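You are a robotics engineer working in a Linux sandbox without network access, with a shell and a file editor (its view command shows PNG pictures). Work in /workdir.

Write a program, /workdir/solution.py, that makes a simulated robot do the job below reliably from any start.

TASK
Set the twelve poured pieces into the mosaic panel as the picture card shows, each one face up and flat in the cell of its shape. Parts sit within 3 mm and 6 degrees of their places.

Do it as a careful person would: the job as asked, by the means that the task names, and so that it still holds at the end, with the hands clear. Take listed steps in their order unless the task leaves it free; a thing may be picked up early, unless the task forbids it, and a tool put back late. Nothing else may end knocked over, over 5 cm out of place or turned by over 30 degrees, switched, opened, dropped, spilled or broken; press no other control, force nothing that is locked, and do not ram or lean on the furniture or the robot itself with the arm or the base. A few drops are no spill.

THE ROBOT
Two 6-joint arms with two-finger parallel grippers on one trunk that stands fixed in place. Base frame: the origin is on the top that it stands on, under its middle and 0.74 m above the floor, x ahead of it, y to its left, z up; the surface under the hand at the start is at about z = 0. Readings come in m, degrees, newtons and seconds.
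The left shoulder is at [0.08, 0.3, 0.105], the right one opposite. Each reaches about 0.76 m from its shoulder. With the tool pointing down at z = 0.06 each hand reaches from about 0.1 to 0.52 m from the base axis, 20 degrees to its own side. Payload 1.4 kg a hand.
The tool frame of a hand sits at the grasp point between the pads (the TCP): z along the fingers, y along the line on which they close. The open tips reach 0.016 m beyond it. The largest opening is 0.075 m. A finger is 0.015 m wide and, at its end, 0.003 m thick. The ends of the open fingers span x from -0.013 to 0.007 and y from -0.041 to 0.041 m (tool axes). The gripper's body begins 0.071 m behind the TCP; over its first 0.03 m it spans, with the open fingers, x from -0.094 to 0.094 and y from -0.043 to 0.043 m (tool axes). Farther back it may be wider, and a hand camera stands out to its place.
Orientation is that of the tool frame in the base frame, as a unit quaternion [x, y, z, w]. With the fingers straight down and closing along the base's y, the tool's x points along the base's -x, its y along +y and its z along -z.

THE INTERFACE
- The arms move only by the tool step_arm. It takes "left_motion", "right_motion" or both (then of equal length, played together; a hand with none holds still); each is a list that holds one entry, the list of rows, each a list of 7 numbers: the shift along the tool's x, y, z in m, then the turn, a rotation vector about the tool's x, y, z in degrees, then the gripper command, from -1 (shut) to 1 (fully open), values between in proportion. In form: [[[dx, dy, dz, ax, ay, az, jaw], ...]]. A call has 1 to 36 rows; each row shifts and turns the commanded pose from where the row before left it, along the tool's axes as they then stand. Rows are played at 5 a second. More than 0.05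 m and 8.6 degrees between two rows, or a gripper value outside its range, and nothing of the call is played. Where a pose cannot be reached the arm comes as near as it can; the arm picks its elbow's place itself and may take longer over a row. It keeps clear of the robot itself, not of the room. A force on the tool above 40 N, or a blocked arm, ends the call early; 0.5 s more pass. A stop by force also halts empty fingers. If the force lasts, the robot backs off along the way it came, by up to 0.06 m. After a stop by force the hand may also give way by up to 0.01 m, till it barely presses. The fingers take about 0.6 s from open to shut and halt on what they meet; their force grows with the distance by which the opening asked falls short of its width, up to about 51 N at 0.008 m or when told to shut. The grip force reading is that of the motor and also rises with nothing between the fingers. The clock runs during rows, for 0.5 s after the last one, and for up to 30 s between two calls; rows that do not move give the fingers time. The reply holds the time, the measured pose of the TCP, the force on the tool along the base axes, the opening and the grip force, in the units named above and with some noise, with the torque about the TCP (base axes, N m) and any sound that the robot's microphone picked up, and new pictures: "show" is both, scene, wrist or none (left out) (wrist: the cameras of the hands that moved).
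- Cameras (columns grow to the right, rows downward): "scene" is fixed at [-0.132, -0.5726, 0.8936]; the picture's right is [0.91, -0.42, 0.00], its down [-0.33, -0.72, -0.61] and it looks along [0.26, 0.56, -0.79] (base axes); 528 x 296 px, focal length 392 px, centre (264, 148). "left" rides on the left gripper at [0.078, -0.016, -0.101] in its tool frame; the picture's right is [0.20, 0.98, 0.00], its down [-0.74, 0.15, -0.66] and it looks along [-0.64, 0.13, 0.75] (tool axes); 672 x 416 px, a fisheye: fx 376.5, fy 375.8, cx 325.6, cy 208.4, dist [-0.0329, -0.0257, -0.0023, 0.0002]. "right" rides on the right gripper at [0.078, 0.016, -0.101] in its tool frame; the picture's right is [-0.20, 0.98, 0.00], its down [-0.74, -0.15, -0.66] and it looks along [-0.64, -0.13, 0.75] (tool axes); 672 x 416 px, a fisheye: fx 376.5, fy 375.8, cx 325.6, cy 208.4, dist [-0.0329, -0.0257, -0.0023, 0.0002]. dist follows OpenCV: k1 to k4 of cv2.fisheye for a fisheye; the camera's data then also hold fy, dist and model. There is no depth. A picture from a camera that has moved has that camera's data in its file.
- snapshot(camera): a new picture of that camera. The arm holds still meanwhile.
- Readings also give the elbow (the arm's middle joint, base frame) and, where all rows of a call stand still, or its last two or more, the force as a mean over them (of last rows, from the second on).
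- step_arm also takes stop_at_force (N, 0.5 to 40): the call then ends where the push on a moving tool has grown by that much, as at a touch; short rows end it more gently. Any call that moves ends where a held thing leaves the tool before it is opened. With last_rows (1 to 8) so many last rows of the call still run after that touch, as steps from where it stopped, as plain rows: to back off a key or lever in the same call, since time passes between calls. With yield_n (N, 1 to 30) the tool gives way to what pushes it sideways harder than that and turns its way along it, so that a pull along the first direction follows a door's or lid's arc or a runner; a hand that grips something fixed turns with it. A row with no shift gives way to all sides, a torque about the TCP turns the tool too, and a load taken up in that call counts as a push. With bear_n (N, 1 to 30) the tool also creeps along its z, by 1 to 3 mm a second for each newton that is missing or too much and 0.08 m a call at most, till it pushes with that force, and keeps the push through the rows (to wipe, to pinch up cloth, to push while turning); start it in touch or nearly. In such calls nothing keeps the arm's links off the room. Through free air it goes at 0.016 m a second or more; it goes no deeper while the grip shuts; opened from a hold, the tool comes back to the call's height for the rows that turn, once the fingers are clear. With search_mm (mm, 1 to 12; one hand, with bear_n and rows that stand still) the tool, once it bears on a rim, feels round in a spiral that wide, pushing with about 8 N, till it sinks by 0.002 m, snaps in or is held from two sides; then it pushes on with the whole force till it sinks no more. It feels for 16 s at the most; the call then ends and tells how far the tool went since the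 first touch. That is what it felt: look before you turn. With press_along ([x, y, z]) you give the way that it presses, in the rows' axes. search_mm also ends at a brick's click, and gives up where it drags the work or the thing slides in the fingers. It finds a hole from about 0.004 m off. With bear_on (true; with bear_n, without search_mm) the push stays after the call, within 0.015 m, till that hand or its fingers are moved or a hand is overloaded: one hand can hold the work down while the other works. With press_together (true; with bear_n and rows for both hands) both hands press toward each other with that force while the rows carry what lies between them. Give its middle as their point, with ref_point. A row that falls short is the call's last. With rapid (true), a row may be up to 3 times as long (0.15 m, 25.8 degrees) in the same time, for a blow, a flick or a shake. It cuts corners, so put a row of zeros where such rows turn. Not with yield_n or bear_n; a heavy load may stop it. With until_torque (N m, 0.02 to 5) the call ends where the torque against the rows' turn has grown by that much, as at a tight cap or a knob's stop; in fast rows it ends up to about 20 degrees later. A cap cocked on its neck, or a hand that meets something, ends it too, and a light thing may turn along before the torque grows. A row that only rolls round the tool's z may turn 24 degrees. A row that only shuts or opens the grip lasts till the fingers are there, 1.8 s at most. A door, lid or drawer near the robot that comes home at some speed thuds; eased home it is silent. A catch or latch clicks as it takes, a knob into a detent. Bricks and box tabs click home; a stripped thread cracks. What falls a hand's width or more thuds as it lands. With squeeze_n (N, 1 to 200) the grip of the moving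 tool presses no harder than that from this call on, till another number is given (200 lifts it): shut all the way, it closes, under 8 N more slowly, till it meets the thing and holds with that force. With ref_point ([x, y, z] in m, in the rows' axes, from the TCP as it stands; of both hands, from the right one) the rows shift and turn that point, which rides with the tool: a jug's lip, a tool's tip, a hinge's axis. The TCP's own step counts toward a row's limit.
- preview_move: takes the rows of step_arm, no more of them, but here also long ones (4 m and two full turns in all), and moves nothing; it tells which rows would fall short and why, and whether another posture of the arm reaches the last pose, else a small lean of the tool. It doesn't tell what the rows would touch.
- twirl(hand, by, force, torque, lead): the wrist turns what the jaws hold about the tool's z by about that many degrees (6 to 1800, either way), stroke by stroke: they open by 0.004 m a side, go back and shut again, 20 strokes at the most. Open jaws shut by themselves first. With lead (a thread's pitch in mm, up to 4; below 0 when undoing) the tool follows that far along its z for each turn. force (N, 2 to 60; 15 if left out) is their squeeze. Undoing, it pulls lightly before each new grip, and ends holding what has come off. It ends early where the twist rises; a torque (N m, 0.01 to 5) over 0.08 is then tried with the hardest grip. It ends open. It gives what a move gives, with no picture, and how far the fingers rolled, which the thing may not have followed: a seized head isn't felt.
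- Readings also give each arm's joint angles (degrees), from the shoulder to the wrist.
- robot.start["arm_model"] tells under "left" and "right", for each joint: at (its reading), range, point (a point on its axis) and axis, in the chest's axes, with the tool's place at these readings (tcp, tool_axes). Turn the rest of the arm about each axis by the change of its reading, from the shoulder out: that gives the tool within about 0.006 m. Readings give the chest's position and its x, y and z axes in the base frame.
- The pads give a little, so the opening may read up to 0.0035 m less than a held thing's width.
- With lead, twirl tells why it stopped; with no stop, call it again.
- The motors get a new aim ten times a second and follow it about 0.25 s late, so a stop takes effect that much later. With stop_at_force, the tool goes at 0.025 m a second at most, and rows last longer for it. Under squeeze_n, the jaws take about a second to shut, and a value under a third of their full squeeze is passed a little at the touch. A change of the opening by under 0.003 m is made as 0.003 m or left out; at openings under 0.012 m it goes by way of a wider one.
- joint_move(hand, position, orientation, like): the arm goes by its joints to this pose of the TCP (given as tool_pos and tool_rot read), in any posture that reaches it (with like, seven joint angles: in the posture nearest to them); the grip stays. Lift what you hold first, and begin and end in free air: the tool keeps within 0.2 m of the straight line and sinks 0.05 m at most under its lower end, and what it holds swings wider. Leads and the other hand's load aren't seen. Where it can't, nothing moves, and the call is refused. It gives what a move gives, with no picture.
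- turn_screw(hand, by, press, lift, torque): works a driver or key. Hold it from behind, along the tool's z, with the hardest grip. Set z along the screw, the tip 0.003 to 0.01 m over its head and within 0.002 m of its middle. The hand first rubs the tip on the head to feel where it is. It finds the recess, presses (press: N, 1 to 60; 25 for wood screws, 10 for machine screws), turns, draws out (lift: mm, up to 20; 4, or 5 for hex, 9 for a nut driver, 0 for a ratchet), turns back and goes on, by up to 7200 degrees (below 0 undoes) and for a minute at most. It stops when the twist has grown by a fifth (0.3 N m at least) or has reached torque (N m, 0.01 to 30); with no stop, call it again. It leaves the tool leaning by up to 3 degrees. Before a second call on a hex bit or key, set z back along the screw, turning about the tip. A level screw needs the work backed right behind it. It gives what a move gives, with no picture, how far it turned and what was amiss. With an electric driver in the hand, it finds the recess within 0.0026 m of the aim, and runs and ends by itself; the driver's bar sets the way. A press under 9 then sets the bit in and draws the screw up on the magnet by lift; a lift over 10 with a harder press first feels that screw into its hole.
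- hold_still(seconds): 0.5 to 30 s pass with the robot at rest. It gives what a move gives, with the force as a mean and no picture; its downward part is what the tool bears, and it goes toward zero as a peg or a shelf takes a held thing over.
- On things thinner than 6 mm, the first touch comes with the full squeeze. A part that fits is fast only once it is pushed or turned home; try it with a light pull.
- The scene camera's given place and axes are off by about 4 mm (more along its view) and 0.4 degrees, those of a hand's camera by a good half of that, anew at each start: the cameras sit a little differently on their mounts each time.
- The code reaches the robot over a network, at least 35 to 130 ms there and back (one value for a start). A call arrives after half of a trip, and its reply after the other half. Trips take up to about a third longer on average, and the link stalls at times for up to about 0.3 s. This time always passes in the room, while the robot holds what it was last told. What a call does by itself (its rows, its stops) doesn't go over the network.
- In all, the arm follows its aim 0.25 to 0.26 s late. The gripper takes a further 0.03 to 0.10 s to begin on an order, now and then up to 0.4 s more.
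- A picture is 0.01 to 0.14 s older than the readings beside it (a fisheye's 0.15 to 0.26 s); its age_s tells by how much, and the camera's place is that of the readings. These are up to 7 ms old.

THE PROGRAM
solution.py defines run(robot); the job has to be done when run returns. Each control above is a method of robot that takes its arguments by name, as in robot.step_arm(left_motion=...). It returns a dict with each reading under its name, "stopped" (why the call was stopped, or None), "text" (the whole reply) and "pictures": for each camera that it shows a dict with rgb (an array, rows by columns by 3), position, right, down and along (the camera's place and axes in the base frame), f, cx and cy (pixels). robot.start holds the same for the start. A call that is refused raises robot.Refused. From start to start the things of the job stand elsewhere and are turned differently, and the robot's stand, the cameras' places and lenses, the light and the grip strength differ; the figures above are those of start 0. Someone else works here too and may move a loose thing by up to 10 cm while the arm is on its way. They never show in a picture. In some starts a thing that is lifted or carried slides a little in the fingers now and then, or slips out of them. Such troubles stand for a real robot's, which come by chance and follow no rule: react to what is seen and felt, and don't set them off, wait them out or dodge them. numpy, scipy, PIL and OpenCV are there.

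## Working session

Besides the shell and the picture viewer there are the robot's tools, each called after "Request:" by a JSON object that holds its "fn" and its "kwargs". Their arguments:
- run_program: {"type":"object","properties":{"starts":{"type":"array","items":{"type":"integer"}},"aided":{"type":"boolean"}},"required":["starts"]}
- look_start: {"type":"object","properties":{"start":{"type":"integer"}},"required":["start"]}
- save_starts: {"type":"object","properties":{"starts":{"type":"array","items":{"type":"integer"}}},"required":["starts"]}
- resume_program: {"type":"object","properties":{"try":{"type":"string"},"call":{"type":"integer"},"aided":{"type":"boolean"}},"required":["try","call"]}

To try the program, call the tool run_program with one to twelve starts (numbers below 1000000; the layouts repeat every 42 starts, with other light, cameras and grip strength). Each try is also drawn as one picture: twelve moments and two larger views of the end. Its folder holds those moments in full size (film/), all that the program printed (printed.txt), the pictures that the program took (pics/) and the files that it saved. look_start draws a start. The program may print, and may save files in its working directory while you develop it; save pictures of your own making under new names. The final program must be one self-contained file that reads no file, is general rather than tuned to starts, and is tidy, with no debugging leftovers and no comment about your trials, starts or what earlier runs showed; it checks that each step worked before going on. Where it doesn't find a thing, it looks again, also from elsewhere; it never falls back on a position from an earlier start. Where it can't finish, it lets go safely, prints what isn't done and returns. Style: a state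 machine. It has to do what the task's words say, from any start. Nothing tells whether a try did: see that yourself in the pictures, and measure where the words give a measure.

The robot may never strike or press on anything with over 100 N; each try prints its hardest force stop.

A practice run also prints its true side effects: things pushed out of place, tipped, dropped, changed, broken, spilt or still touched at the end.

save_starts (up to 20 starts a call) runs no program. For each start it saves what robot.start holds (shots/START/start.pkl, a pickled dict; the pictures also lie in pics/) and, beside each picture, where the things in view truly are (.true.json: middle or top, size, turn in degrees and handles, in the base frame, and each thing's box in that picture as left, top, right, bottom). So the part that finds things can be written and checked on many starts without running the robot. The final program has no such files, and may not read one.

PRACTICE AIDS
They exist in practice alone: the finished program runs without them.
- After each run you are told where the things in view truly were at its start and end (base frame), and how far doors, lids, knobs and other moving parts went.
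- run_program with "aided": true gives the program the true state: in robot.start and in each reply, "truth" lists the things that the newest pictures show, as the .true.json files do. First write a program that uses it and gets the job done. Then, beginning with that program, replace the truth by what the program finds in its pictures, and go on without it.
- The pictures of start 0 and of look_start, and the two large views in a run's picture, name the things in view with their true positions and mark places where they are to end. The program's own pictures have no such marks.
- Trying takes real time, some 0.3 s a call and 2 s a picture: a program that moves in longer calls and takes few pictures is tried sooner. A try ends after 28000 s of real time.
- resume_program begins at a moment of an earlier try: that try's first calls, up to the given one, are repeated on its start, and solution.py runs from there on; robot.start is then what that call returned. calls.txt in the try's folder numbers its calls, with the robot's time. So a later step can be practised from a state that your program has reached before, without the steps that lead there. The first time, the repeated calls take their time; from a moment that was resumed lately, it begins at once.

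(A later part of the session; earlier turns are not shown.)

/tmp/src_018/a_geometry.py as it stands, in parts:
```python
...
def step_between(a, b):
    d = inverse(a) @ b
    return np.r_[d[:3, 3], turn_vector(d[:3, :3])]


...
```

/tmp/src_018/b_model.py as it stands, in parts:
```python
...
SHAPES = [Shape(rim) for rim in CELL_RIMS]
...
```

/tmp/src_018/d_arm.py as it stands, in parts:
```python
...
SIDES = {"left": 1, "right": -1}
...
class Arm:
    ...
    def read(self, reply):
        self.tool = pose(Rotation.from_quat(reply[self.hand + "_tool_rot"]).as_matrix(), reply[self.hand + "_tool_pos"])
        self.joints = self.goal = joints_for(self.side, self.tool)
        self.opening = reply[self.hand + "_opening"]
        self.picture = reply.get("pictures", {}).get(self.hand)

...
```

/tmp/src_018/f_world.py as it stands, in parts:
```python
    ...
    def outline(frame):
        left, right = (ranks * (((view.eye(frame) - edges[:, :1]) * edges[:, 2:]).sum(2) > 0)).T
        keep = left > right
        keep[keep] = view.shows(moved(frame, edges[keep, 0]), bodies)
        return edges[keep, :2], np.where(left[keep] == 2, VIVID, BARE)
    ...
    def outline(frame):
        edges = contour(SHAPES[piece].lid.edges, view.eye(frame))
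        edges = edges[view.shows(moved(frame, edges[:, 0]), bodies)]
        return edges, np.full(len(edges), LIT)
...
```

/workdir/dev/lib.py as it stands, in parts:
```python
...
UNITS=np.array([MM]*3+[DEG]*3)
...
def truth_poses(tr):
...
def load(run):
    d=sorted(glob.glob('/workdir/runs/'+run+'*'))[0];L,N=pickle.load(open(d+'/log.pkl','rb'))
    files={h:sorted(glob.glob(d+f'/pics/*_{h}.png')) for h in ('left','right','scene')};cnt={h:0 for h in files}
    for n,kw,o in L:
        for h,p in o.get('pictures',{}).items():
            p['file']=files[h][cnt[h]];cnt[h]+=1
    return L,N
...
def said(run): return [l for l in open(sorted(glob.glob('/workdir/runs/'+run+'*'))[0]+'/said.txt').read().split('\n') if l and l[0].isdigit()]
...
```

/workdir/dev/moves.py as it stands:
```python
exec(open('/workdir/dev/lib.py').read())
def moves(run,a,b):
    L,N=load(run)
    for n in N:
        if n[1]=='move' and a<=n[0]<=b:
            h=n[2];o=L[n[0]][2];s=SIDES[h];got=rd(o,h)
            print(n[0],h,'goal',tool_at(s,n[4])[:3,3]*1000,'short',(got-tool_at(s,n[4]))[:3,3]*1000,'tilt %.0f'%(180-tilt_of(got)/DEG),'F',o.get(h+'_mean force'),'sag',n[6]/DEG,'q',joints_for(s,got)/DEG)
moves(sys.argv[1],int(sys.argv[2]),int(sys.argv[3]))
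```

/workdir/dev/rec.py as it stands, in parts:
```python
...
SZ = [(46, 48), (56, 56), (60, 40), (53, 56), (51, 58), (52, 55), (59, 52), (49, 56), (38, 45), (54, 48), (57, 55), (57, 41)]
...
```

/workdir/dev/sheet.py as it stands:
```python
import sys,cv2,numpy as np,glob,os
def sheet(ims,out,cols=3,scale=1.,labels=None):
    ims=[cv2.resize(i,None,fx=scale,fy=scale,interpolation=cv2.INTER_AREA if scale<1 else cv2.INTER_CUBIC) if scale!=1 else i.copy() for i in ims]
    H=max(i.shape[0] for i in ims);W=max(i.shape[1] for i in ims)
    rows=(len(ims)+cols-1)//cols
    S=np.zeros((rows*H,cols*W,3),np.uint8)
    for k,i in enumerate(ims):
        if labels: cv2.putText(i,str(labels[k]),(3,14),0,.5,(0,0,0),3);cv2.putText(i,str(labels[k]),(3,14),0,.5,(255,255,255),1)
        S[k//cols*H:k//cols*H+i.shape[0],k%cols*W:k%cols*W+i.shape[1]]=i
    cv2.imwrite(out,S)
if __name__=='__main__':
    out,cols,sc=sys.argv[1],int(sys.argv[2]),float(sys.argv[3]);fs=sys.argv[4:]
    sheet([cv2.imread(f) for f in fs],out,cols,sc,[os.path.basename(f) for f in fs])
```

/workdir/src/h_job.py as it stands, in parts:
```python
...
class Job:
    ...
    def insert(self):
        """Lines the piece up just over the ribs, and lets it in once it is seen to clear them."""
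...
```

```bash
cd /workdir; awk '$1>=73 && $1<=103' runs/018_start39/said.txt | cut -c1-200; echo; awk '$1>=86 && $1<=118' runs/018_start26/said.txt | cut -c1-200; echo;  awk '$1>=163 && $1<=186' runs/018_start7/said.txt | cut -c1-200; cat dev/show.py
```

```text
73 choose 5
73   plan 8 -1 Grasp cost 3.4 None
74 reach 8
75 grip 8
76   error [ 1.56  1.55 -0.53 -0.26  0.63 -0.38] sunk 0.0
77   held [ 2.5   2.46 -0.37  1.76 -1.09 -2.16]
77 carry 8
78 insert 8
79   near [-0.72 -0.14 22.28  0.13 -0.09  0.24] 0.8 22.4
80   near [-0.37  0.33  9.88  0.27  0.07 -0.16] 0.4 10.0
80 inspect 8
81   askew [-3.61 -5.65  8.34 -0.82 -0.45  1.29] True
81 choose 8
81   plan 8 -1 Touch cost 0.2 [ 0.41 -0.07]
83 reach 8
84 slide 8
86 inspect 8
87   askew [-3.15  1.47  1.4   0.8  11.52  5.26] True
87 choose 8
87   plan 8 -1 Touch cost 0.0 [ 0.41 -0.07]
88 reach 8
89 slide 8
91 inspect 8
92   askew [-4.05 -0.61  2.41  0.88 11.67  5.25] True
92 choose 8
92   plan 8 -1 Grasp cost 10.4 [ 0.2 -0.1]
93 reach 8
94 grip 8
95   error [ 2.37  1.72 -0.5   1.27  0.94  1.04] sunk 1.0
96   error [-2.42 -0.46  3.17  0.07 -0.66 -0.08] sunk 0.9
97   error [ 2.22 -1.41 -1.52 -0.46  0.35 -0.67] sunk 0.5
98   error [ 0.07 -1.24 -1.32  0.73  0.37  0.75] sunk -0.7
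99 recover 8
99   lost 8 [ 0.41 -0.06  0.  ]
102 choose 8
102 search 8
103 choose 8
103   plan 0 -1 Grasp cost 4.1 None

86 choose 10
86   plan 8 -1 Grasp cost 3.4 None
87 reach 8
88 grip 8
89   error [ 1.3   0.91 -1.82 -0.55  0.73  0.03] sunk -1.3
90   error [-0.38  0.4  -1.14 -0.1   0.64  0.18] sunk -1.2
91   error [ 0.1   0.2  -0.57  0.2   0.01 -0.1 ] sunk -0.5
92   held [ 1.48 -1.2  -0.38  0.13 -1.04 -3.63]
92 carry 8
93 insert 8
94   near [-0.4  -0.76 18.67 -0.2  -0.06 -0.19] 0.7 18.8
95   near [ 0.17  0.51 10.15 -0.1  -0.13  0.23] 0.6 10.2
95 inspect 8
96   askew [ -0.41  -2.82   3.88 -11.73   0.35  -1.01] True
96 choose 8
96   plan 8 1 Touch cost 0.2 [0.41 0.03]
98 reach 8
99 slide 8
101 inspect 8
102   askew [ -1.28  -3.5    5.42 -10.22  -5.    -3.26] True
102 choose 8
102   plan 8 1 Touch cost 0.2 [0.41 0.03]
103 reach 8
104 slide 8
106 inspect 8
107   askew [ 1.52 -4.27  2.2  -9.41 -0.48  0.42] True
107 choose 8
107   plan 8 1 Grasp cost 8.5 [ 0.2  -0.12]
108 reach 8
109 grip 8
110   error [ 1.26  0.66 -2.04  4.11 -2.58 -0.81] sunk -1.7
111   error [ 2.41  1.29  1.67  0.08  0.62 -0.34] sunk 2.4
112   error [-0.93 -0.16  2.76  0.61 -0.44  0.26] sunk 2.3
113   error [ 1.23 -0.87 -2.83  0.01  1.1  -0.37] sunk -2.5
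114   error [-2.6   0.22  0.91 -1.09  2.06 -0.41] sunk 0.1
115   held [-2.29  0.43  0.58  0.2  -1.1  -0.03]
115 lay_down 8
117 inspect 8
118 choose 8
118   plan 8 1 Grasp cost 1.4 None

163 choose 7
163   plan 8 -1 Grasp cost 9.9 [0.2  0.08]
165 reach 8
166 grip 8
167   error [ 0.12 -2.05  0.35 -0.38 -0.43  0.45] sunk 0.3
168   held [ 0.07 -0.31  0.04 -0.21  0.24  0.04]
168 lay_down 8
170   interrupted: stopped in row 5 (right hand): the held thing left the tool; the commanded pose is now the measured one
170 recover 8
172 put_back 8
172 lay_down 8
173   slid 0.10 -> 0.62 [-6.24  5.42 -3.57  6.13  5.53 -0.98]
174 inspect 8
175 choose 8
175   plan 8 -1 Grasp cost 7.6 [0.2 0. ]
176 reach 8
177 grip 8
178   error [-1.85  0.35  0.67 -0.63 -0.07 -0.07] sunk -0.5
179   error [ 0.63 -0.22  2.3  -0.38 -0.19  0.07] sunk 2.3
180   error [ 0.44  0.59 -0.05  0.12  0.14 -0.25] sunk 0.2
181   held [-0.08  0.16 -1.01  0.04  0.03 -0.86]
181 lay_down 8
183 inspect 8
184 choose 8
184   plan 8 1 Grasp cost 3.1 None
186 reach 8
"""show.py RUN call[,call..] [cols] [scale] : pictures with the fits drawn in"""
from lib import *
run=sys.argv[1];L,N=load(run);calls=[int(c) for c in sys.argv[2].split(',')]
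cols=int(sys.argv[3]) if len(sys.argv)>3 else 2;s=float(sys.argv[4]) if len(sys.argv)>4 else 1.4
ims=[]
for c in calls:
    for h,p in full(L[c][2])['pictures'].items():
        im=canvas(p,s,.8);txt=[]
        for n in N:
            if n[1]=='fit' and n[2]==c and n[3]==h:
                txt.append((n[4] if not isinstance(n[4],tuple) else (n[4][0],int(n[4][1])),round(float(n[6]),2),n[7]))
                if n[8] is not None and not (isinstance(n[4],tuple) and n[4][0]=='spot'):
                    uv=n[8].astype(float);dots(im,uv[n[9]],(0,255,0),s,1);dots(im,uv[~n[9]],(0,0,255),s,1)
        print(c,h,'open %.1f'%(L[c][2][h+'_opening']*1000),' '.join('%s:%.2f/%d'%t for t in txt))
        cv2.putText(im,str(c),(5,25),0,.8,(255,255,0),2);ims.append(im)
sheet(ims,'/tmp/a.png',cols)
```

```bash
cd /workdir; python dev/show.py 018_start39 77,80,81,87 2 1.3; cp /tmp/a.png /tmp/b.png; python dev/show.py 018_start26 92,95,96,102 2 1.3; python dev/moves.py 018_start39 78 81; python dev/moves.py 018_start26 93 96; cat > /tmp/t2.py <<'E'
exec(open('/workdir/dev/lib.py').read())
for run,cs in (('018_start39',range(77,83)),('018_start26',range(92,98)),('018_start7',range(167,176))):
    L,N=load(run)
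    for c in cs:
        tp=truth_poses(L[c][2].get('truth',[]))
        t=[t for t in L[c][2].get('truth',[]) if 'piece' in t['name'] and list(truth_poses([t]))[0]==8]
        print(run,c,L[c][0],[ (np.array(x['centre'])*1000,x['yaw'],x['tilt']) for x in t],'open',L[c][2]['right_opening'],L[c][2]['right_grip_force'], (step_between(tp[12]@SHAPES[8].seat,tp[8])/UNITS) if 8 in tp and 12 in tp else '')
E
python /tmp/t2.py
```

```text
77 right open 35.3 held:0.91/75
80 right open 35.3 held:0.82/76 12:0.81/514
81 right open 41.3 12:0.79/542 ('seat', 8):0.26/58 ('spot', 6):0.94/125 ('spot', 1):0.98/132 1:0.95/132 6:0.94/125 ('askew', 8):1.00/55 ('askew', 8):1.00/55 ('askew', 8):1.00/55 ('askew', 8):0.96/55 ('askew', 8):1.00/55
87 right open 0.0 12:0.82/754 13:0.99/309 ('seat', 8):0.34/58 ('askew', 8):0.86/57 ('askew', 8):0.43/58 ('askew', 8):0.37/54 ('askew', 8):0.72/57 ('askew', 8):0.72/57
92 right open 35.2 held:0.94/78
95 right open 35.2 held:0.86/78 12:0.85/459
96 right open 41.3 12:0.86/477 ('seat', 8):0.69/58 ('spot', 6):1.00/126 6:1.00/126 ('askew', 8):0.98/58 ('askew', 8):0.98/58 ('askew', 8):0.74/58 ('askew', 8):0.85/46 ('askew', 8):0.98/58
102 left open 0.0 12:0.89/636 ('seat', 8):0.59/59 ('spot', 6):0.99/126 6:0.99/126 ('askew', 8):0.73/59 ('askew', 8):0.71/59 ('askew', 8):0.66/59 ('askew', 8):0.64/59 ('askew', 8):0.61/59
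78 right goal [397.52 -83.64  73.5 ] short [-1.02  2.84  0.5 ] tilt 17 F [2.25, 1.66, 0.38] sag [ 0.09 -0.11 -0.36  0.09  0.18 -0.07] q [ 33.75  24.78  85.06  56.91 100.08  34.31]
79 right goal [398.32 -81.65  60.59] short [ 0.68 -0.55  0.71] tilt 16 F [-0.55, -0.06, -0.14] sag [-0.1  -0.1  -0.3   0.1   0.28 -0.26] q [33.25 25.64 86.71 54.57 99.69 33.99]
80 right goal [399.12 -82.93  47.54] short [0.08 0.43 1.56] tilt 16 F [0.1, 0.33, 0.92] sag [-0.06 -0.08 -0.23  0.08  0.25 -0.11] q [33.17 25.96 89.07 51.76 99.69 34.36]
81 right goal [399.19 -82.49  65.07] short [ 0.61 -1.11 -1.67] tilt 16 F [-0.36, 0.34, -0.97] sag [-0.1   0.05 -0.23  0.07  0.18 -0.26] q [32.97 25.62 86.25 55.14 99.61 34.19]
93 right goal [408.55  47.63  83.3 ] short [0.05 1.47 0.9 ] tilt 22 F [-0.97, -0.62, -0.86] sag [-0.05 -0.32  0.01 -0.08 -0.15  0.11] q [ 44.94  40.67  58.78  61.4  100.08  43.82]
94 right goal [407.92  49.59  71.66] short [ 0.28 -0.49 -1.66] tilt 21 F [2.57, 2.85, 0.33] sag [-0.05 -0.33  0.12 -0.02  0.05  0.17] q [44.76 40.47 62.33 58.19 99.57 44.43]
95 right goal [408.99  48.79  59.81] short [0.51 0.01 1.69] tilt 21 F [1.3, 1.23, 0.22] sag [ 0.02 -0.44  0.11 -0.03  0.1  -0.03] q [44.62 40.5  64.24 56.02 99.44 43.83]
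96 right goal [409.35  48.64  77.38] short [-0.85 -0.44  0.22] tilt 21 F [-2.17, -2.56, -0.98] sag [ 0.06 -0.53  0.49 -0.33  0.19  0.16] q [44.66 40.24 61.01 59.5  99.44 43.75]
018_start39 77 step_arm [(array([ 495., -477.,   54.]), -139.0, 1)] open 0.0353 50.1 [398.19  94.78  32.     0.     0.   -49.  ]
018_start39 78 step_arm [(array([394., -78.,  60.]), -88.0, 2)] open 0.0353 50.1 [-3.12 -6.69 37.    0.    0.    2.  ]
018_start39 79 step_arm [(array([395., -78.,  47.]), -88.0, 2)] open 0.0353 50.1 [-3.12 -5.69 24.    0.    0.    2.  ]
018_start39 80 step_arm [(array([396., -78.,  35.]), -89.0, 2)] open 0.0353 50.6 [-3.08 -4.67 12.    0.    0.    1.  ]
018_start39 81 step_arm [(array([396., -78.,  29.]), -89.0, 0)] open 0.0413 0.0 [-3.08 -4.67  7.    0.    0.    1.  ]
018_start39 82 step_arm [(array([396., -78.,  29.]), -89.0, 0)] open 0.0 25.6 [-3.08 -4.67  7.    0.    0.    1.  ]
018_start26 92 step_arm [(array([ 435., -282.,   57.]), -128.0, 0)] open 0.0352 50.8 [321.36 -11.09  34.     0.     0.   -44.  ]
018_start26 93 step_arm [(array([410.,  37.,  58.]), -82.0, 1)] open 0.0352 50.9 [-0.58 -3.13 35.    0.    0.    2.  ]
018_start26 94 step_arm [(array([408.,  38.,  43.]), -83.0, 2)] open 0.0352 51.1 [-1.74 -4.98 20.    0.    0.    1.  ]
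018_start26 95 step_arm [(array([409.,  38.,  35.]), -82.0, 2)] open 0.0352 51.5 [-1.68 -4.02 12.    0.    0.    2.  ]
018_start26 96 step_arm [(array([411.,  36.,  26.]), -86.0, 12)] open 0.0413 0.0 [ 0.68 -2.13  0.    0.    0.   -2.  ]
018_start26 97 step_arm [(array([411.,  36.,  26.]), -86.0, 12)] open 0.0413 0.1 [ 0.68 -2.13  0.    0.    0.   -2.  ]
018_start7 167 step_arm [(array([ 601., -203.,    8.]), 52.0, 0)] open 0.0749 0.0 [373.39 195.39 -14.     0.     0.   142.  ]
018_start7 168 step_arm [(array([ 600., -205.,   53.]), 52.0, 1)] open 0.057 55.5 [375.39 194.39  31.     0.     0.   142.  ]
018_start7 169 step_arm [(array([193.,  78.,  55.]), 40.0, 1)] open 0.057 56.5 [  91.83 -212.52   33.      0.      0.    130.  ]
018_start7 170 step_arm [(array([195.,  80.,   8.]), 88.0, 1)] open 0.0342 56.1 [  92.02 -210.17  -14.      0.      0.    178.  ]
018_start7 171 step_arm [(array([195.,  80.,  48.]), 88.0, 2)] open 0.0342 55.4 [  92.02 -210.17   26.      0.      0.    178.  ]
018_start7 172 joint_move [(array([194.,  81.,  48.]), 88.0, 2)] open 0.0342 56.0 [  91.02 -211.17   25.      0.      0.    178.  ]
018_start7 173 step_arm [(array([ 602., -201.,   52.]), 100.0, 2)] open 0.0342 56.3 [ 373.47  197.19   29.     -0.     -0.   -170.  ]
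018_start7 174 step_arm [(array([ 605., -200.,    8.]), 100.0, 1)] open 0.0342 56.3 [ 372.47  200.19  -14.     -0.     -0.   -170.  ]
018_start7 175 step_arm [(array([ 608., -199.,    8.]), 100.0, 0)] open 0.0749 0.0 [ 371.47  203.19  -14.     -0.     -0.   -170.  ]
```

View /tmp/b.png

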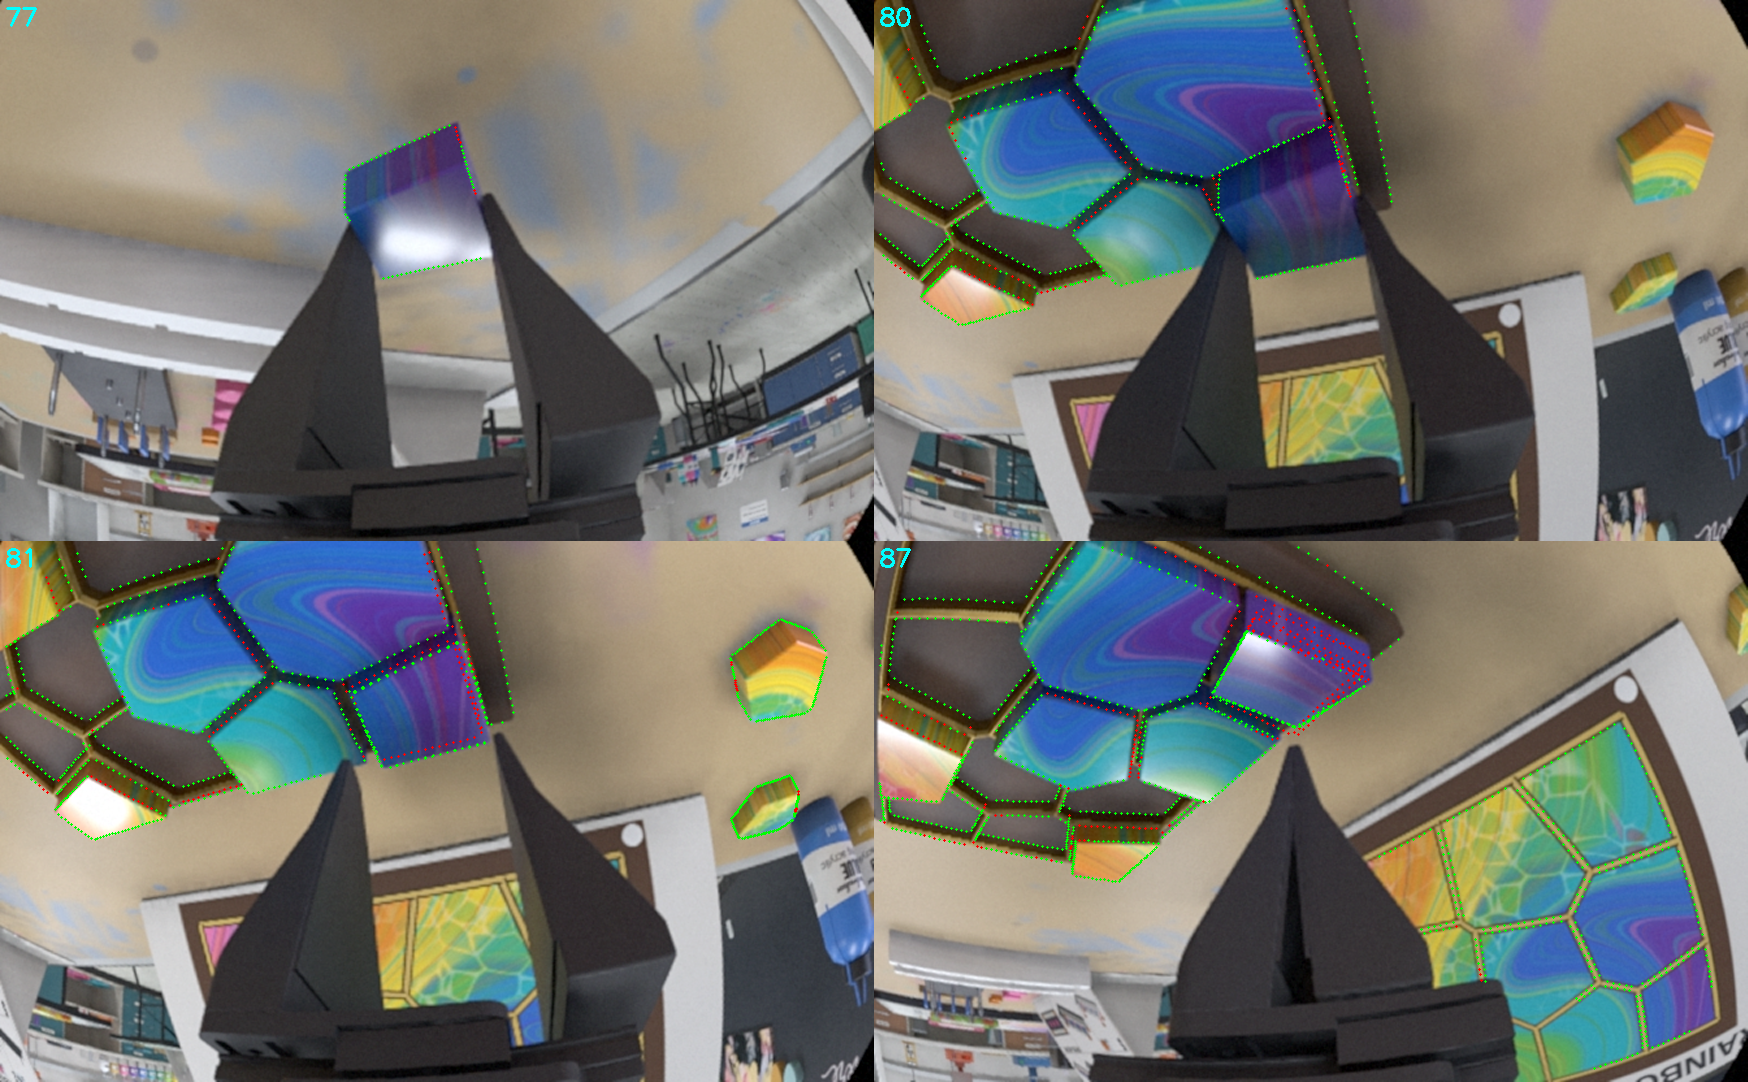

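View /tmp/a.png

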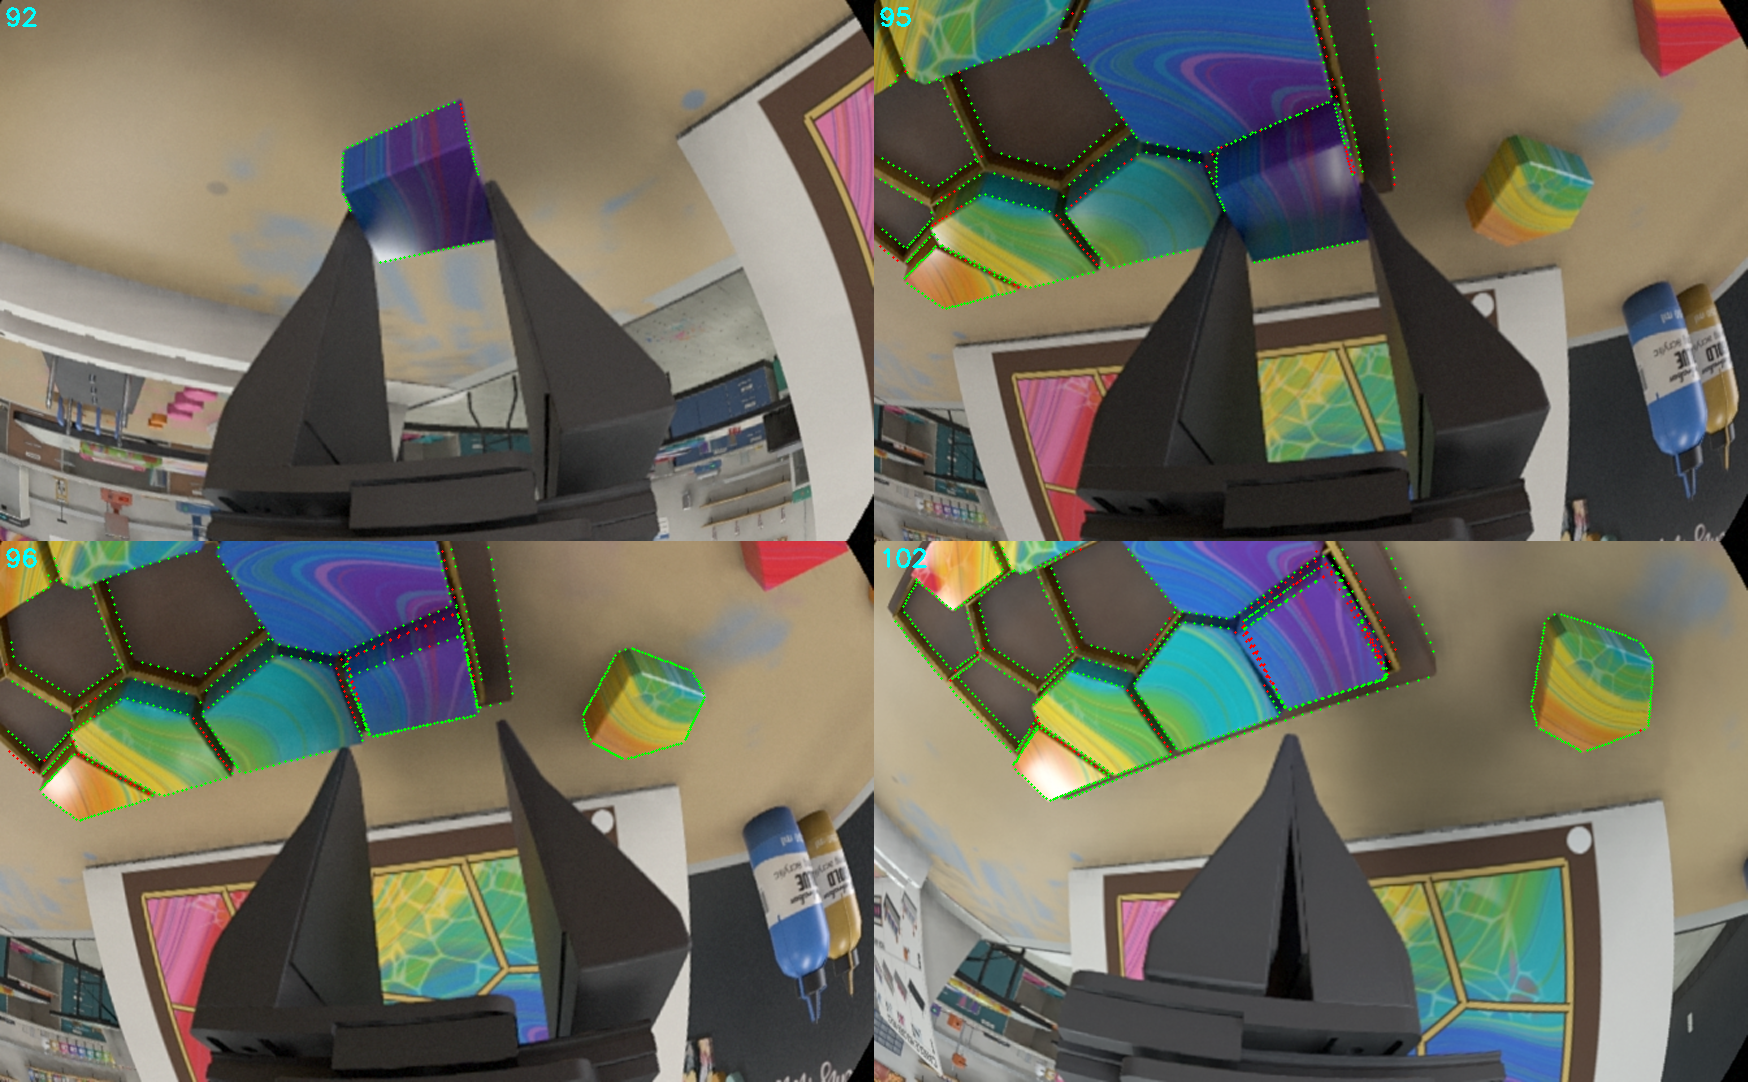

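```bash
cd /workdir; cat > dev/release.py <<'E'
"""true minus estimated pose at the last look before each release"""
from lib import *
import re
rows=[]
for run in sys.argv[1:]:
    run=os.path.basename(run);L,N=load(run);S=said(run);piece=None;held=None
    for i,l in enumerate(S):
        w=l.split()
        if w[1]=='grip': piece=int(w[2])
        if w[1]=='held': held=np.array(re.findall(r'-?\d+\.\d*',l),float)
        if w[1]=='near' and S[i+1].split()[1]=='inspect':
            c=int(w[0]);est=np.array(re.findall(r'-?\d+\.\d*',l),float)[:6]
            tp=truth_poses(L[c][2].get('truth',[]))
            if piece not in tp or 12 not in tp: continue
            after=[truth_poses(L[k][2].get('truth',[])) for k in range(len(L)-1,c,-1)]
            fin=[a for a in after if piece in a][0]
            t=[t for t in L[c][2]['truth'] if 'piece' in t['name'] and list(truth_poses([t]))[0]==piece][0]
            d=step_between(fin[piece],tp[piece])/UNITS;d[2]=t['centre'][2]*1000-22
            h=[h for h in L[c][2]['pictures']][0]
            sup=[n[6] for n in N if n[1]=='fit' and n[4]=='held' and n[2]<=c]
            print(run,c,'p%d'%piece,h[0],'open %.1f'%(L[c][2][h+'_opening']*1000),'err',np.round((d-est)[[0,1,2,5]],1),'held',held,'BIG' if np.hypot(*(d-est)[:2])>2.4 else '') if np.hypot(*(d-est)[:2])>2.0 or piece==8 else None
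            rows.append((piece,*(d-est)[[0,1,2,5]],*held))
R=np.array(rows)
for p in range(12): r=R[R[:,0]==p];print(p,len(r),'mean',r[:,1:5].mean(0),'sd',r[:,1:5].std(0),'held sd',r[:,5:].std(0))
E
cd dev; python release.py ../runs/018_* ../runs/017_* ../runs/015_*
```

```text
018_start22 83 p8 r open 34.8 err [1.5 1.3 1.4 0. ] held [-0.14 -0.44  1.49 -0.52  0.25 -0.35] 
018_start22 95 p4 r open 62.1 err [-1.2  2.6  0.9 -0.8] held [ 1.22 -1.17  0.89  0.23  0.17  0.31] BIG
018_start23 89 p1 l open 53.3 err [ 2.3 -4.   5.6 -0.7] held [-1.03 -0.47 -0.17 -0.28 -0.08  0.8 ] BIG
018_start23 110 p8 l open 40.7 err [-0.8 -0.2  0.3 -0.8] held [0.9  0.11 1.93 0.66 0.01 1.55] 
018_start24 77 p2 l open 56.6 err [-0.8 -2.5  0.8  0.2] held [-0.05 -0.61  1.34 -0.59 -0.29 -0.5 ] BIG
018_start24 88 p8 l open 41.4 err [ 0.6 -0.3  0.6  0. ] held [ 1.01  0.48 -0.02 -0.41 -0.75 -0.25] 
018_start25 45 p6 l open 50.9 err [ 2.1  1.   0.6 -0.1] held [ 0.54  0.07 -0.32  0.43 -0.27 -1.1 ] 
018_start25 58 p1 l open 60.8 err [-1.6 -1.6  0.5  1. ] held [0.04 0.07 0.36 0.07 0.23 0.04] 
018_start25 180 p8 l open 41.0 err [-1.3 -0.7  1.1  1.1] held [-0.1  -0.34 -1.78  0.37  0.82  1.03] 
018_start26 85 p10 r open 54.8 err [ 1.5 -1.9  0.4 -0.1] held [ 0.54 -0.83  0.64 -0.59 -0.63 -0.14] 
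018_start26 95 p8 r open 35.2 err [-2.6 -4.4  2.8  2.8] held [ 1.48 -1.2  -0.38  0.13 -1.04 -3.63] BIG
018_start26 129 p8 l open 40.5 err [-1.3 -0.7  0.4  1. ] held [ 0.27 -0.09  1.42  0.22  0.82  1.24] 
018_start27 27 p5 l open 54.6 err [-2.1  1.7  0.9 -0.2] held [ 0.04  0.14  1.04 -0.02  0.28  0.09] BIG
018_start27 36 p1 l open 60.8 err [-1.6 -1.4  0.9 -0.3] held [ 0.64  0.6   0.11  0.59 -0.16  0.03] 
018_start27 74 p2 r open 56.6 err [-1.  -2.5  1.7  0.1] held [-0.18 -1.15  0.18  0.   -0.36 -0.06] BIG
018_start27 112 p8 r open 34.7 err [-0.8  1.6  0.6 -1. ] held [ 0.25  3.19  2.12 -0.55  0.27  0.  ] 
018_start27 154 p10 l open 54.8 err [-0.4  2.1  0.3 -0. ] held [-0.28  0.22 -0.63 -0.42  0.16 -0.54] 
018_start28 54 p5 l open 54.7 err [-6.8  2.3  4.1  2.9] held [-0.37  1.25  0.29  0.7  11.62 -2.93] BIG
018_start28 66 p8 l open 40.5 err [-0.9  0.6  0.3 -0. ] held [-0.68 -0.36 -1.49 -0.04  0.76  0.96] 
018_start28 75 p2 r open 56.4 err [-1.5 -1.4  1.2  1. ] held [ 0.48  1.18 -0.09 -0.3  -0.37  0.07] 
018_start28 97 p7 r open 47.6 err [-0.2 -2.5  0.8 -0. ] held [-0.03 -0.07  2.68  0.11  0.02 -0.  ] BIG
018_start28 130 p10 l open 54.7 err [-1.9  0.9  1.6 -2. ] held [ 0.27 -0.22  0.07 -0.43 -0.35 -0.23] 
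018_start30 73 p8 l open 40.9 err [-1.2 -0.9  1.4  0.2] held [-0.   -0.24  0.85  0.83  0.67  0.25] 
018_start32 66 p9 r open 48.2 err [0.1 2.1 1.  0.2] held [-0.05  0.56  1.    0.51  0.13 -0.23] 
018_start32 86 p8 r open 34.7 err [0.7 1.6 0.7 0.2] held [-0.28 -0.53 -0.34 -0.12  0.2   0.16] 
018_start32 130 p1 l open 53.0 err [ 2.2  0.1 -0.2 -0.1] held [ 0.68 -0.78  0.12  0.   -0.23  0.21] 
018_start32 149 p4 r open 62.1 err [-3.2  3.5  6.1  0. ] held [ 1.36 -2.35 -1.97  0.3   0.64 -0.64] BIG
018_start37 66 p9 l open 48.2 err [-1.2 -1.7  0.2 -0.9] held [0.14 1.34 0.82 0.15 0.09 0.15] 
018_start37 76 p8 l open 41.0 err [-1.  -1.1  0.2 -1.1] held [ 1.39 -0.29  1.17 -0.15  0.55  0.75] 
018_start39 63 p2 r open 37.0 err [ 2.1 -0.5  0.6  2. ] held [ 0.05 -0.08  2.02  0.2   0.08  0.34] 
018_start39 80 p8 r open 35.3 err [-1.7 -3.4  3.1  1.2] held [ 2.5   2.46 -0.37  1.76 -1.09 -2.16] BIG
018_start39 111 p3 r open 50.8 err [-0.2 -2.3  0.6 -0.3] held [-0.97  0.52  1.4  -0.44  0.57  0.81] 
018_start39 193 p1 l open 60.7 err [-1.8 -1.7  1.7  0.1] held [-0.12 -0.14  0.66 -0.2  -0.18 -0.62] BIG
018_start7 83 p4 l open 60.0 err [-2.5 -2.2  0.9  1.1] held [ 0.56  0.9  -1.02 -0.16  0.03 -0.24] BIG
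018_start7 92 p1 l open 52.8 err [ 1.9 -2.1  1.2  0.1] held [-0.18 -0.36 -0.42 -0.5   0.73  0.26] BIG
018_start7 103 p2 r open 56.6 err [ 0.4 -2.9  0.9  0.8] held [ 0.31  0.24  0.49 -0.33 -0.42 -0.49] BIG
018_start7 124 p11 r open 52.8 err [-0.5 -2.1  0.7 -0. ] held [ 0.41 -1.19  1.26 -0.63 -0.47 -0.23] 
018_start7 195 p8 l open 41.0 err [-1.4 -1.5  2.2 -0.1] held [ 0.87 -0.08  1.27  0.18  0.9   1.04] 
017_start10 99 p3 l open 61.8 err [-1.6 -1.4  0.2  0.2] held [-0.95 -0.44  0.03 -0.09  0.21 -0.33] 
017_start10 143 p1 l open 60.7 err [-1.6 -2.1  2.   0.9] held [-0.05  0.39 -0.25  1.7  -0.58  0.1 ] BIG
017_start10 190 p8 l open 40.5 err [-0.6  0.2  1.6 -0.9] held [-1.28  0.6   0.26  0.68  0.78 -0.86] 
017_start11 68 p6 l open 56.8 err [ 1.8 -1.3  0.5 -0.2] held [-0.26  0.21  0.06 -0.2   0.23 -0.06] 
017_start11 158 p1 l open 52.9 err [ 1.5 -1.6  0.8  0.1] held [-0.17  0.05  1.16  0.02  0.28  0.65] 
017_start11 192 p8 l open 41.3 err [ 1.5 -0.2 -0.3 -1.1] held [ 1.99  0.49  1.28  0.29 -1.23 -0.79] 
017_start14 237 p2 l open 56.6 err [-0.6 -2.4  0.7  0.4] held [-0.15 -0.23  0.5  -0.14 -0.25 -0.58] BIG
017_start14 261 p4 l open 49.5 err [-1.   2.8  1.3 -0.1] held [ 0.25  0.38 -0.69  0.48 -0.3  -0.39] BIG
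017_start16 255 p5 l open 51.4 err [-2.3  1.7  2.4 -0.1] held [ 1.   -0.71 -0.44 -0.76 -0.61 -0.91] BIG
017_start16 274 p8 l open 40.8 err [-0.6 -0.2  1.3 -1.1] held [-0.64 -0.36  0.18  0.38  1.04  0.59] 
017_start19 27 p1 l open 53.1 err [ 1.6 -1.4  1.   0.1] held [-0.13  0.64  0.52 -0.09 -0.03  0.45] 
017_start19 104 p11 r open 37.4 err [2.4 0.5 0.1 1.2] held [ 0.73 -0.45 -0.31  0.31 -0.29  1.15] BIG
017_start19 124 p8 r open 35.4 err [-2.  -3.9  2.6  2.1] held [ 1.26  0.49  0.5   1.79 -0.67 -1.97] BIG
017_start19 160 p6 l open 56.8 err [ 0.2 -2.3  0.4  0.2] held [ 0.14 -1.14  0.75 -0.64  0.73  0.39] 
017_start19 169 p0 r open 40.6 err [ 0.6 -2.1  2.1  0.3] held [-0.45  0.47 -0.19  0.07  0.06 -1.24] 
017_start20 66 p8 r open 35.0 err [ 1.4  1.4  1.9 -1.1] held [-0.16 -0.91  1.74 -0.45 -0.14 -0.26] 
017_start20 231 p5 r open 54.5 err [-0.9  1.8  0.7 -0. ] held [-0.37 -0.02  1.71  0.01  0.54 -0.02] 
017_start20 248 p11 l open 53.1 err [-1.1  2.   1.2  0.1] held [ 0.41 -0.3  -0.55 -0.23  0.09 -0.07] 
015_start12 54 p7 l open 47.5 err [-0.5 -2.9  0.   0.2] held [-0.15 -0.61  1.53 -0.76 -0.62  0.27] BIG
015_start12 62 p4 l open 62.1 err [-2.9  2.1  0.9 -0.1] held [ 0.64 -0.33  0.78  0.23  0.19 -0.16] BIG
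015_start12 93 p1 l open 52.9 err [ 1.1 -1.7  1.3  0.1] held [-0.08 -0.35  1.32 -0.16  0.1   0.03] 
015_start12 130 p8 l open 40.5 err [-1.3 -0.8  1.8 -1.7] held [-1.09 -0.42  2.13 -0.01  0.71  1.29] 
015_start29 143 p8 l open 35.1 err [-0.2  1.   1.4 -0.7] held [ 0.13 -1.13  0.85 -0.27 -0.03 -0.69] 
015_start3 92 p11 r open 36.6 err [ 2.6 -0.2  0.8 -0. ] held [-0.92 -0.76  0.99 -0.58 -0.23  0.98] BIG
015_start3 130 p8 l open 35.2 err [ 1.2 -3.1  2.1  1.1] held [-1.21  0.15  0.36  0.5  -0.14  0.34] BIG
015_start3 139 p10 l open 53.3 err [-2.3 -0.7  0.3  0.2] held [-0.39 -0.26  1.38 -0.3   0.5   0.46] BIG
015_start31 55 p7 l open 47.5 err [-1.5  1.3  0.  -0.1] held [ 0.15 -0.15  0.32 -0.26 -0.13 -0.24] 
015_start31 94 p0 l open 44.6 err [-2.3 -0.3  1.8 -0.1] held [ 0.37  0.2   1.12 -0.25  0.04 -0.53] 
015_start31 104 p8 r open 34.8 err [0.3 2.  1.8 0. ] held [-0.21  0.27  1.14  0.58  0.74 -0.57] 
015_start31 113 p3 l open 54.3 err [-2.1  0.8  1.4 -0.1] held [-0.36  0.35  0.87  0.   -1.46 -0.51] 
015_start37 73 p8 l open 40.9 err [ 0.5 -0.3 -0.9 -0.3] held [ 0.45 -0.41  1.48  0.1   0.4   0.03] 
015_start37 91 p0 l open 41.0 err [-1.3 -2.1  1.   0. ] held [ 0.34  1.3  -0.   -0.28  0.41  0.36] BIG
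015_start37 116 p1 l open 60.7 err [-0.6 -2.2  1.7  0. ] held [-0.01 -0.28  1.06 -0.2   0.4  -0.21] 
015_start39 35 p0 r open 40.9 err [ 1.1 -1.9 -0.1 -0. ] held [-0.44  1.09  0.63  0.22  0.05 -0.64] 
015_start39 62 p2 r open 37.0 err [ 1.7 -1.5  1.   0.1] held [-0.18 -0.3   1.45 -0.17 -0.16 -0.26] 
015_start39 70 p5 r open 54.5 err [ 0.6 -2.   1.1 -0. ] held [ 0.73 -0.66  0.05 -0.72 -0.31  0.16] 
015_start39 80 p8 r open 35.6 err [-0.9 -3.7  4.   2.2] held [ 1.61 -0.35  0.4   0.93 -0.04 -2.48] BIG
015_start39 95 p3 r open 51.2 err [ 0.5 -2.4  0.2 -0.3] held [-0.77 -0.55 -0.19 -0.46  0.14  0.74] BIG
015_start4 53 p11 l open 53.0 err [-1.3  2.3  1.4  0.1] held [ 0.45 -0.19  0.82 -0.3   0.12  0.27] BIG
015_start4 153 p8 l open 41.0 err [-1.   0.3  1.2 -0.4] held [ 0.38 -0.23  0.33 -0.16  0.51  0.74] 
015_start7 30 p5 l open 54.7 err [-1.8  1.1  1.7 -0. ] held [ 1.36 -1.25  1.42 -0.3  -0.23  0.33] 
015_start7 160 p4 l open 60.0 err [-2.7 -0.5  1.3  0.1] held [ 0.47  0.86  0.3  -0.04 -0.08 -0.04] BIG
015_start7 275 p8 l open 40.7 err [-0.4 -1.1  2.  -0.2] held [-1.04 -0.36 -0.72  0.16  1.74  1.36] 
0 26 mean [-0.21 -0.71  0.77  0.09] sd [0.92 0.87 0.69 0.39] held sd [0.6  0.42 0.75 0.36 0.32 0.63]
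1 25 mean [ 0.02 -1.07  1.19  0.05] sd [1.35 1.01 1.05 0.61] held sd [0.54 1.18 0.84 0.41 0.37 0.4 ]
2 26 mean [ 0.07 -1.15  1.19  0.19] sd [0.87 0.92 0.73 0.61] held sd [0.35 0.55 0.81 0.36 0.31 0.41]
3 25 mean [-0.24 -0.37  0.43 -0.05] sd [0.86 1.04 0.53 0.53] held sd [0.45 0.75 0.66 0.5  0.5  0.41]
4 26 mean [-0.92  0.15  1.01  0.16] sd [1.13 1.31 1.11 0.46] held sd [0.63 0.76 0.91 0.47 0.42 0.27]
5 26 mean [-0.81  0.31  1.16  0.01] sd [1.6  1.14 0.91 0.78] held sd [0.66 0.71 0.77 0.54 2.27 0.67]
6 25 mean [ 0.48 -0.69  0.54  0.16] sd [0.73 0.99 0.69 0.56] held sd [0.46 0.72 0.77 0.61 0.45 0.36]
7 24 mean [-0.26 -0.53  0.9  -0.17] sd [0.69 1.06 0.56 0.6 ] held sd [0.26 0.67 0.8  0.43 0.39 0.3 ]
8 26 mean [-0.47 -0.63  1.37  0.05] sd [1.1  1.76 1.09 1.11] held sd [1.   0.93 1.02 0.59 0.71 1.27]
9 26 mean [-0.79 -0.31  0.79 -0.42] sd [0.85 0.78 0.54 0.61] held sd [0.68 0.4  0.8  0.43 0.49 0.68]
10 24 mean [-0.   -0.22  0.67 -0.29] sd [1.05 1.13 0.67 0.63] held sd [0.61 0.54 0.59 0.5  0.51 0.32]
11 25 mean [0.25 0.   0.94 0.16] sd [1.12 1.13 0.79 0.59] held sd [0.56 0.82 0.87 0.46 0.32 0.75]
```

```bash
cd /workdir; cat > dev/release.py <<'E'
"""true minus estimated pose at the last look before each release, in the tool's frame"""
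from lib import *
import re
def releases(runs):
  for run in runs:
    run=os.path.basename(run);L,N=load(run);S=said(run);piece=None;held=None
    for i,l in enumerate(S):
        w=l.split()
        if w[1]=='grip': piece=int(w[2]);g0=int(w[0])
        if w[1]=='near' and S[i+1].split()[1]=='inspect':
            c=int(w[0]);est=np.array(re.findall(r'-?\d+\.\d*',l),float)[:6]
            tp=truth_poses(L[c][2].get('truth',[]))
            if piece not in tp or 12 not in tp: continue
            after=[truth_poses(L[k][2].get('truth',[])) for k in range(len(L)-1,c,-1)]
            fin=[a for a in after if piece in a][0]
            t=[t for t in L[c][2]['truth'] if 'piece' in t['name'] and list(truth_poses([t]))[0]==piece][0]
            d=step_between(fin[piece],tp[piece])/UNITS;d[2]=t['centre'][2]*1000-22
            h=[h for h in L[c][2]['pictures']][0]
            fits=[n for n in N if n[1]=='fit' and n[4]=='held' and g0<=n[2]<=c]
            R=fits[-1][5][:3,:3]
            yield dict(run=run,c=c,piece=piece,hand=h,opening=L[c][2][h+'_opening'],err=R@(d-est)[:3],yaw=(d-est)[5],true=d,est=est,fits=fits,grip=g0,L=L,N=N,ok=not any('askew' in x and x.split()[0]==str(c+1) for x in S))
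if __name__=='__main__':
    R=list(releases(sys.argv[1:]))
    E=np.array([r['err'] for r in R]);P=np.array([r['piece'] for r in R]);H=np.array([r['hand']=='left' for r in R])
    print('all',len(E),np.median(E,0),E.std(0),'left',np.median(E[H],0),'right',np.median(E[~H],0))
    for p in range(12): print(p,(P==p).sum(),np.median(E[P==p],0),E[P==p].std(0))
    for run in sorted({r['run'] for r in R}):
        for h in SIDES:
            e=np.array([r['err'] for r in R if r['run']==run and r['hand']==h])
            if len(e)>2: print(run,h,len(e),np.median(e,0))
    print('askew after:',[(r['run'],r['c'],r['piece'],r['err'].round(1)) for r in R if not r['ok']])
E
cd dev; python release.py ../runs/018_* ../runs/017_* ../runs/015_*
```

```text
all 304 [ 1.2  -0.12 -0.92] [0.85 0.72 0.84] left [ 1.14 -0.24 -0.86] right [ 1.29  0.3  -1.1 ]
0 26 [ 1.1  -0.27 -0.84] [0.71 0.78 0.62]
1 25 [ 1.46 -0.48 -1.02] [1.06 0.58 0.87]
2 26 [ 1.3  -0.2  -1.24] [0.7  0.76 0.66]
3 25 [ 1.1   0.17 -0.44] [0.63 0.6  0.53]
4 26 [ 1.15  0.1  -1.07] [1.23 0.66 0.98]
5 26 [ 1.37 -0.23 -1.18] [1.19 0.76 0.93]
6 25 [ 1.16 -0.15 -0.71] [0.54 0.65 0.64]
7 24 [ 0.91  0.06 -1.09] [0.66 0.65 0.51]
8 26 [ 1.4   0.04 -1.36] [0.82 0.95 1.34]
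9 26 [ 1.17 -0.12 -0.82] [0.5  0.56 0.52]
10 24 [ 1.18 -0.06 -0.71] [0.74 0.69 0.68]
11 25 [ 1.26 -0.2  -1.09] [0.72 0.56 0.7 ]
015_start12 left 11 [ 1.38 -0.19 -1.61]
015_start29 left 12 [ 1.06 -0.2  -0.85]
015_start3 left 9 [ 1.18 -0.41 -1.12]
015_start3 right 3 [ 0.83  1.12 -0.95]
015_start31 left 11 [ 0.71 -0.49 -0.68]
015_start37 left 10 [ 1.01 -0.3  -1.07]
015_start39 right 11 [ 1.38  0.27 -0.8 ]
015_start4 left 10 [ 1.24  0.04 -0.63]
015_start7 left 8 [ 1.13 -0.43 -1.38]
017_start10 left 9 [ 0.8  -0.28 -0.79]
017_start10 right 3 [ 0.67  0.15 -1.1 ]
017_start11 left 12 [ 1.17 -0.22 -0.46]
017_start14 left 8 [ 1.46 -0.5  -0.77]
017_start16 left 12 [ 1.11 -0.28 -0.9 ]
017_start19 left 5 [ 1.26 -1.02 -1.02]
017_start19 right 7 [ 1.52  0.3  -1.12]
017_start20 left 7 [ 0.27 -0.44 -0.99]
017_start20 right 5 [ 1.54  0.78 -1.31]
018_start22 left 7 [ 0.97 -0.51 -0.51]
018_start22 right 5 [ 1.3   0.19 -1.  ]
018_start23 left 10 [ 1.29 -0.34 -0.79]
018_start24 left 12 [ 1.19 -0.01 -0.82]
018_start25 left 11 [ 1.11 -0.36 -0.73]
018_start26 left 5 [ 1.23 -0.39 -0.91]
018_start26 right 8 [ 1.26  0.36 -0.94]
018_start27 left 6 [ 1.94  0.2  -0.76]
018_start27 right 6 [ 1.47 -0.21 -0.96]
018_start28 left 7 [ 1.63 -0.75 -0.41]
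018_start28 right 5 [ 1.37  0.22 -1.06]
018_start30 left 12 [ 0.99 -0.23 -1.02]
018_start32 left 6 [ 0.55 -0.03 -0.67]
018_start32 right 6 [ 1.34  0.63 -1.16]
018_start37 left 12 [ 1.1  -0.03 -0.75]
018_start39 right 11 [ 1.2   0.55 -1.13]
018_start7 left 10 [ 1.24 -0.13 -0.98]
askew after: [('018_start22', 70, 2, array([ 0.7, -0.7, -0.5])), ('018_start26', 95, 8, array([ 3.3,  2.5, -4.2])), ('018_start27', 59, 3, array([ 0.2,  0.7, -0.2])), ('018_start27', 141, 4, array([ 1.1, -0.1, -1.2])), ('018_start37', 25, 4, array([-0.3, -0.9, -0.5])), ('018_start39', 80, 8, array([ 2.3,  1.5, -4. ])), ('017_start11', 158, 1, array([ 1.5, -1.1, -1.4])), ('017_start11', 192, 8, array([ 1.5,  0.2, -0.3])), ('017_start19', 124, 8, array([ 3.6,  1.7, -3.1])), ('015_start39', 80, 8, array([ 2.2,  0.7, -5.1]))]
```

```bash
cd /workdir/dev; cat > /tmp/t3.py <<'E'
sys_path=__import__('sys').path.insert(0,'/workdir/dev')
from release import *
runs=sorted(glob.glob('/workdir/runs/018_*')+glob.glob('/workdir/runs/017_*')+glob.glob('/workdir/runs/015_*'))
data=[];A=[];B=[]
for run in runs:
    L,N,view=rig(os.path.basename(run))
    for r in releases([run]):
        f=r['fits'][0];v=view(f[2]);c=r['c']
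        tp=truth_poses(L[c][2]['truth']);R=r['fits'][-1][5][:3,:3]
        d=step_between(tp[12]@SHAPES[r['piece']].seat,tp[r['piece']])/UNITS
        d[2]=r['true'][2];A.append(R@(d-r['est'])[:3]);B.append(R@(d-r['true'])[:3])
        same=np.allclose(f[5],r['fits'][-1][5])
        data.append(dict(run=r['run'],c=c,call=f[2],piece=r['piece'],hand=r['hand'],err=r['err'],err2=A[-1],yaw=r['yaw'],pose=f[5],same=same,support=f[6],opening=r['opening']))
print('vs model seat',np.median(A,0),np.std(A,0),'final vs seat',np.mean(B,0),np.std(B,0),sum(d['same'] for d in data))
pickle.dump(data,open('/tmp/rel.pkl','wb'))
for k,s in enumerate(SHAPES): print(k,np.ptp(s.outline.corners,axis=0)*1000,SZ[k],end='; ')
print(np.mean([np.ptp(s.outline.corners,axis=0)*1000-SZ[k] for k,s in enumerate(SHAPES)]))
print([t for t in L[0][2]['truth'] if 'piece' in t['name']][:2])
E
python /tmp/t3.py
```

```text
vs model seat [ 1.3  -0.12 -0.93] [0.8  0.59 0.87] final vs seat [ 0.09  0.01 -0.01] [0.63 0.6  0.12] 0
0 [46.17 48.02] (46, 48); 1 [56.81 56.82] (56, 56); 2 [60.92 40.05] (60, 40); 3 [53.12 56.87] (53, 56); 4 [51.27 58.01] (51, 58); 5 [52.07 55.46] (52, 55); 6 [59.06 52.56] (59, 52); 7 [49.2  55.93] (49, 56); 8 [38.18 44.82] (38, 45); 9 [54.6  48.65] (54, 48); 10 [56.93 55.32] (57, 55); 11 [57.38 41.31] (57, 41); 0.31399304319272403
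[{'name': 'poured mosaic piece', 'centre': [0.405, -0.089, 0.008], 'size': [0.046, 0.048, 0.016], 'yaw': 30.0, 'tilt': 0, 'foot_top_z': [0.0, 0.016]}, {'name': 'poured mosaic piece', 'centre': [0.344, 0.366, 0.008], 'size': [0.056, 0.056, 0.016], 'yaw': -83.0, 'tilt': 0, 'foot_top_z': [0.0, 0.016]}]
```

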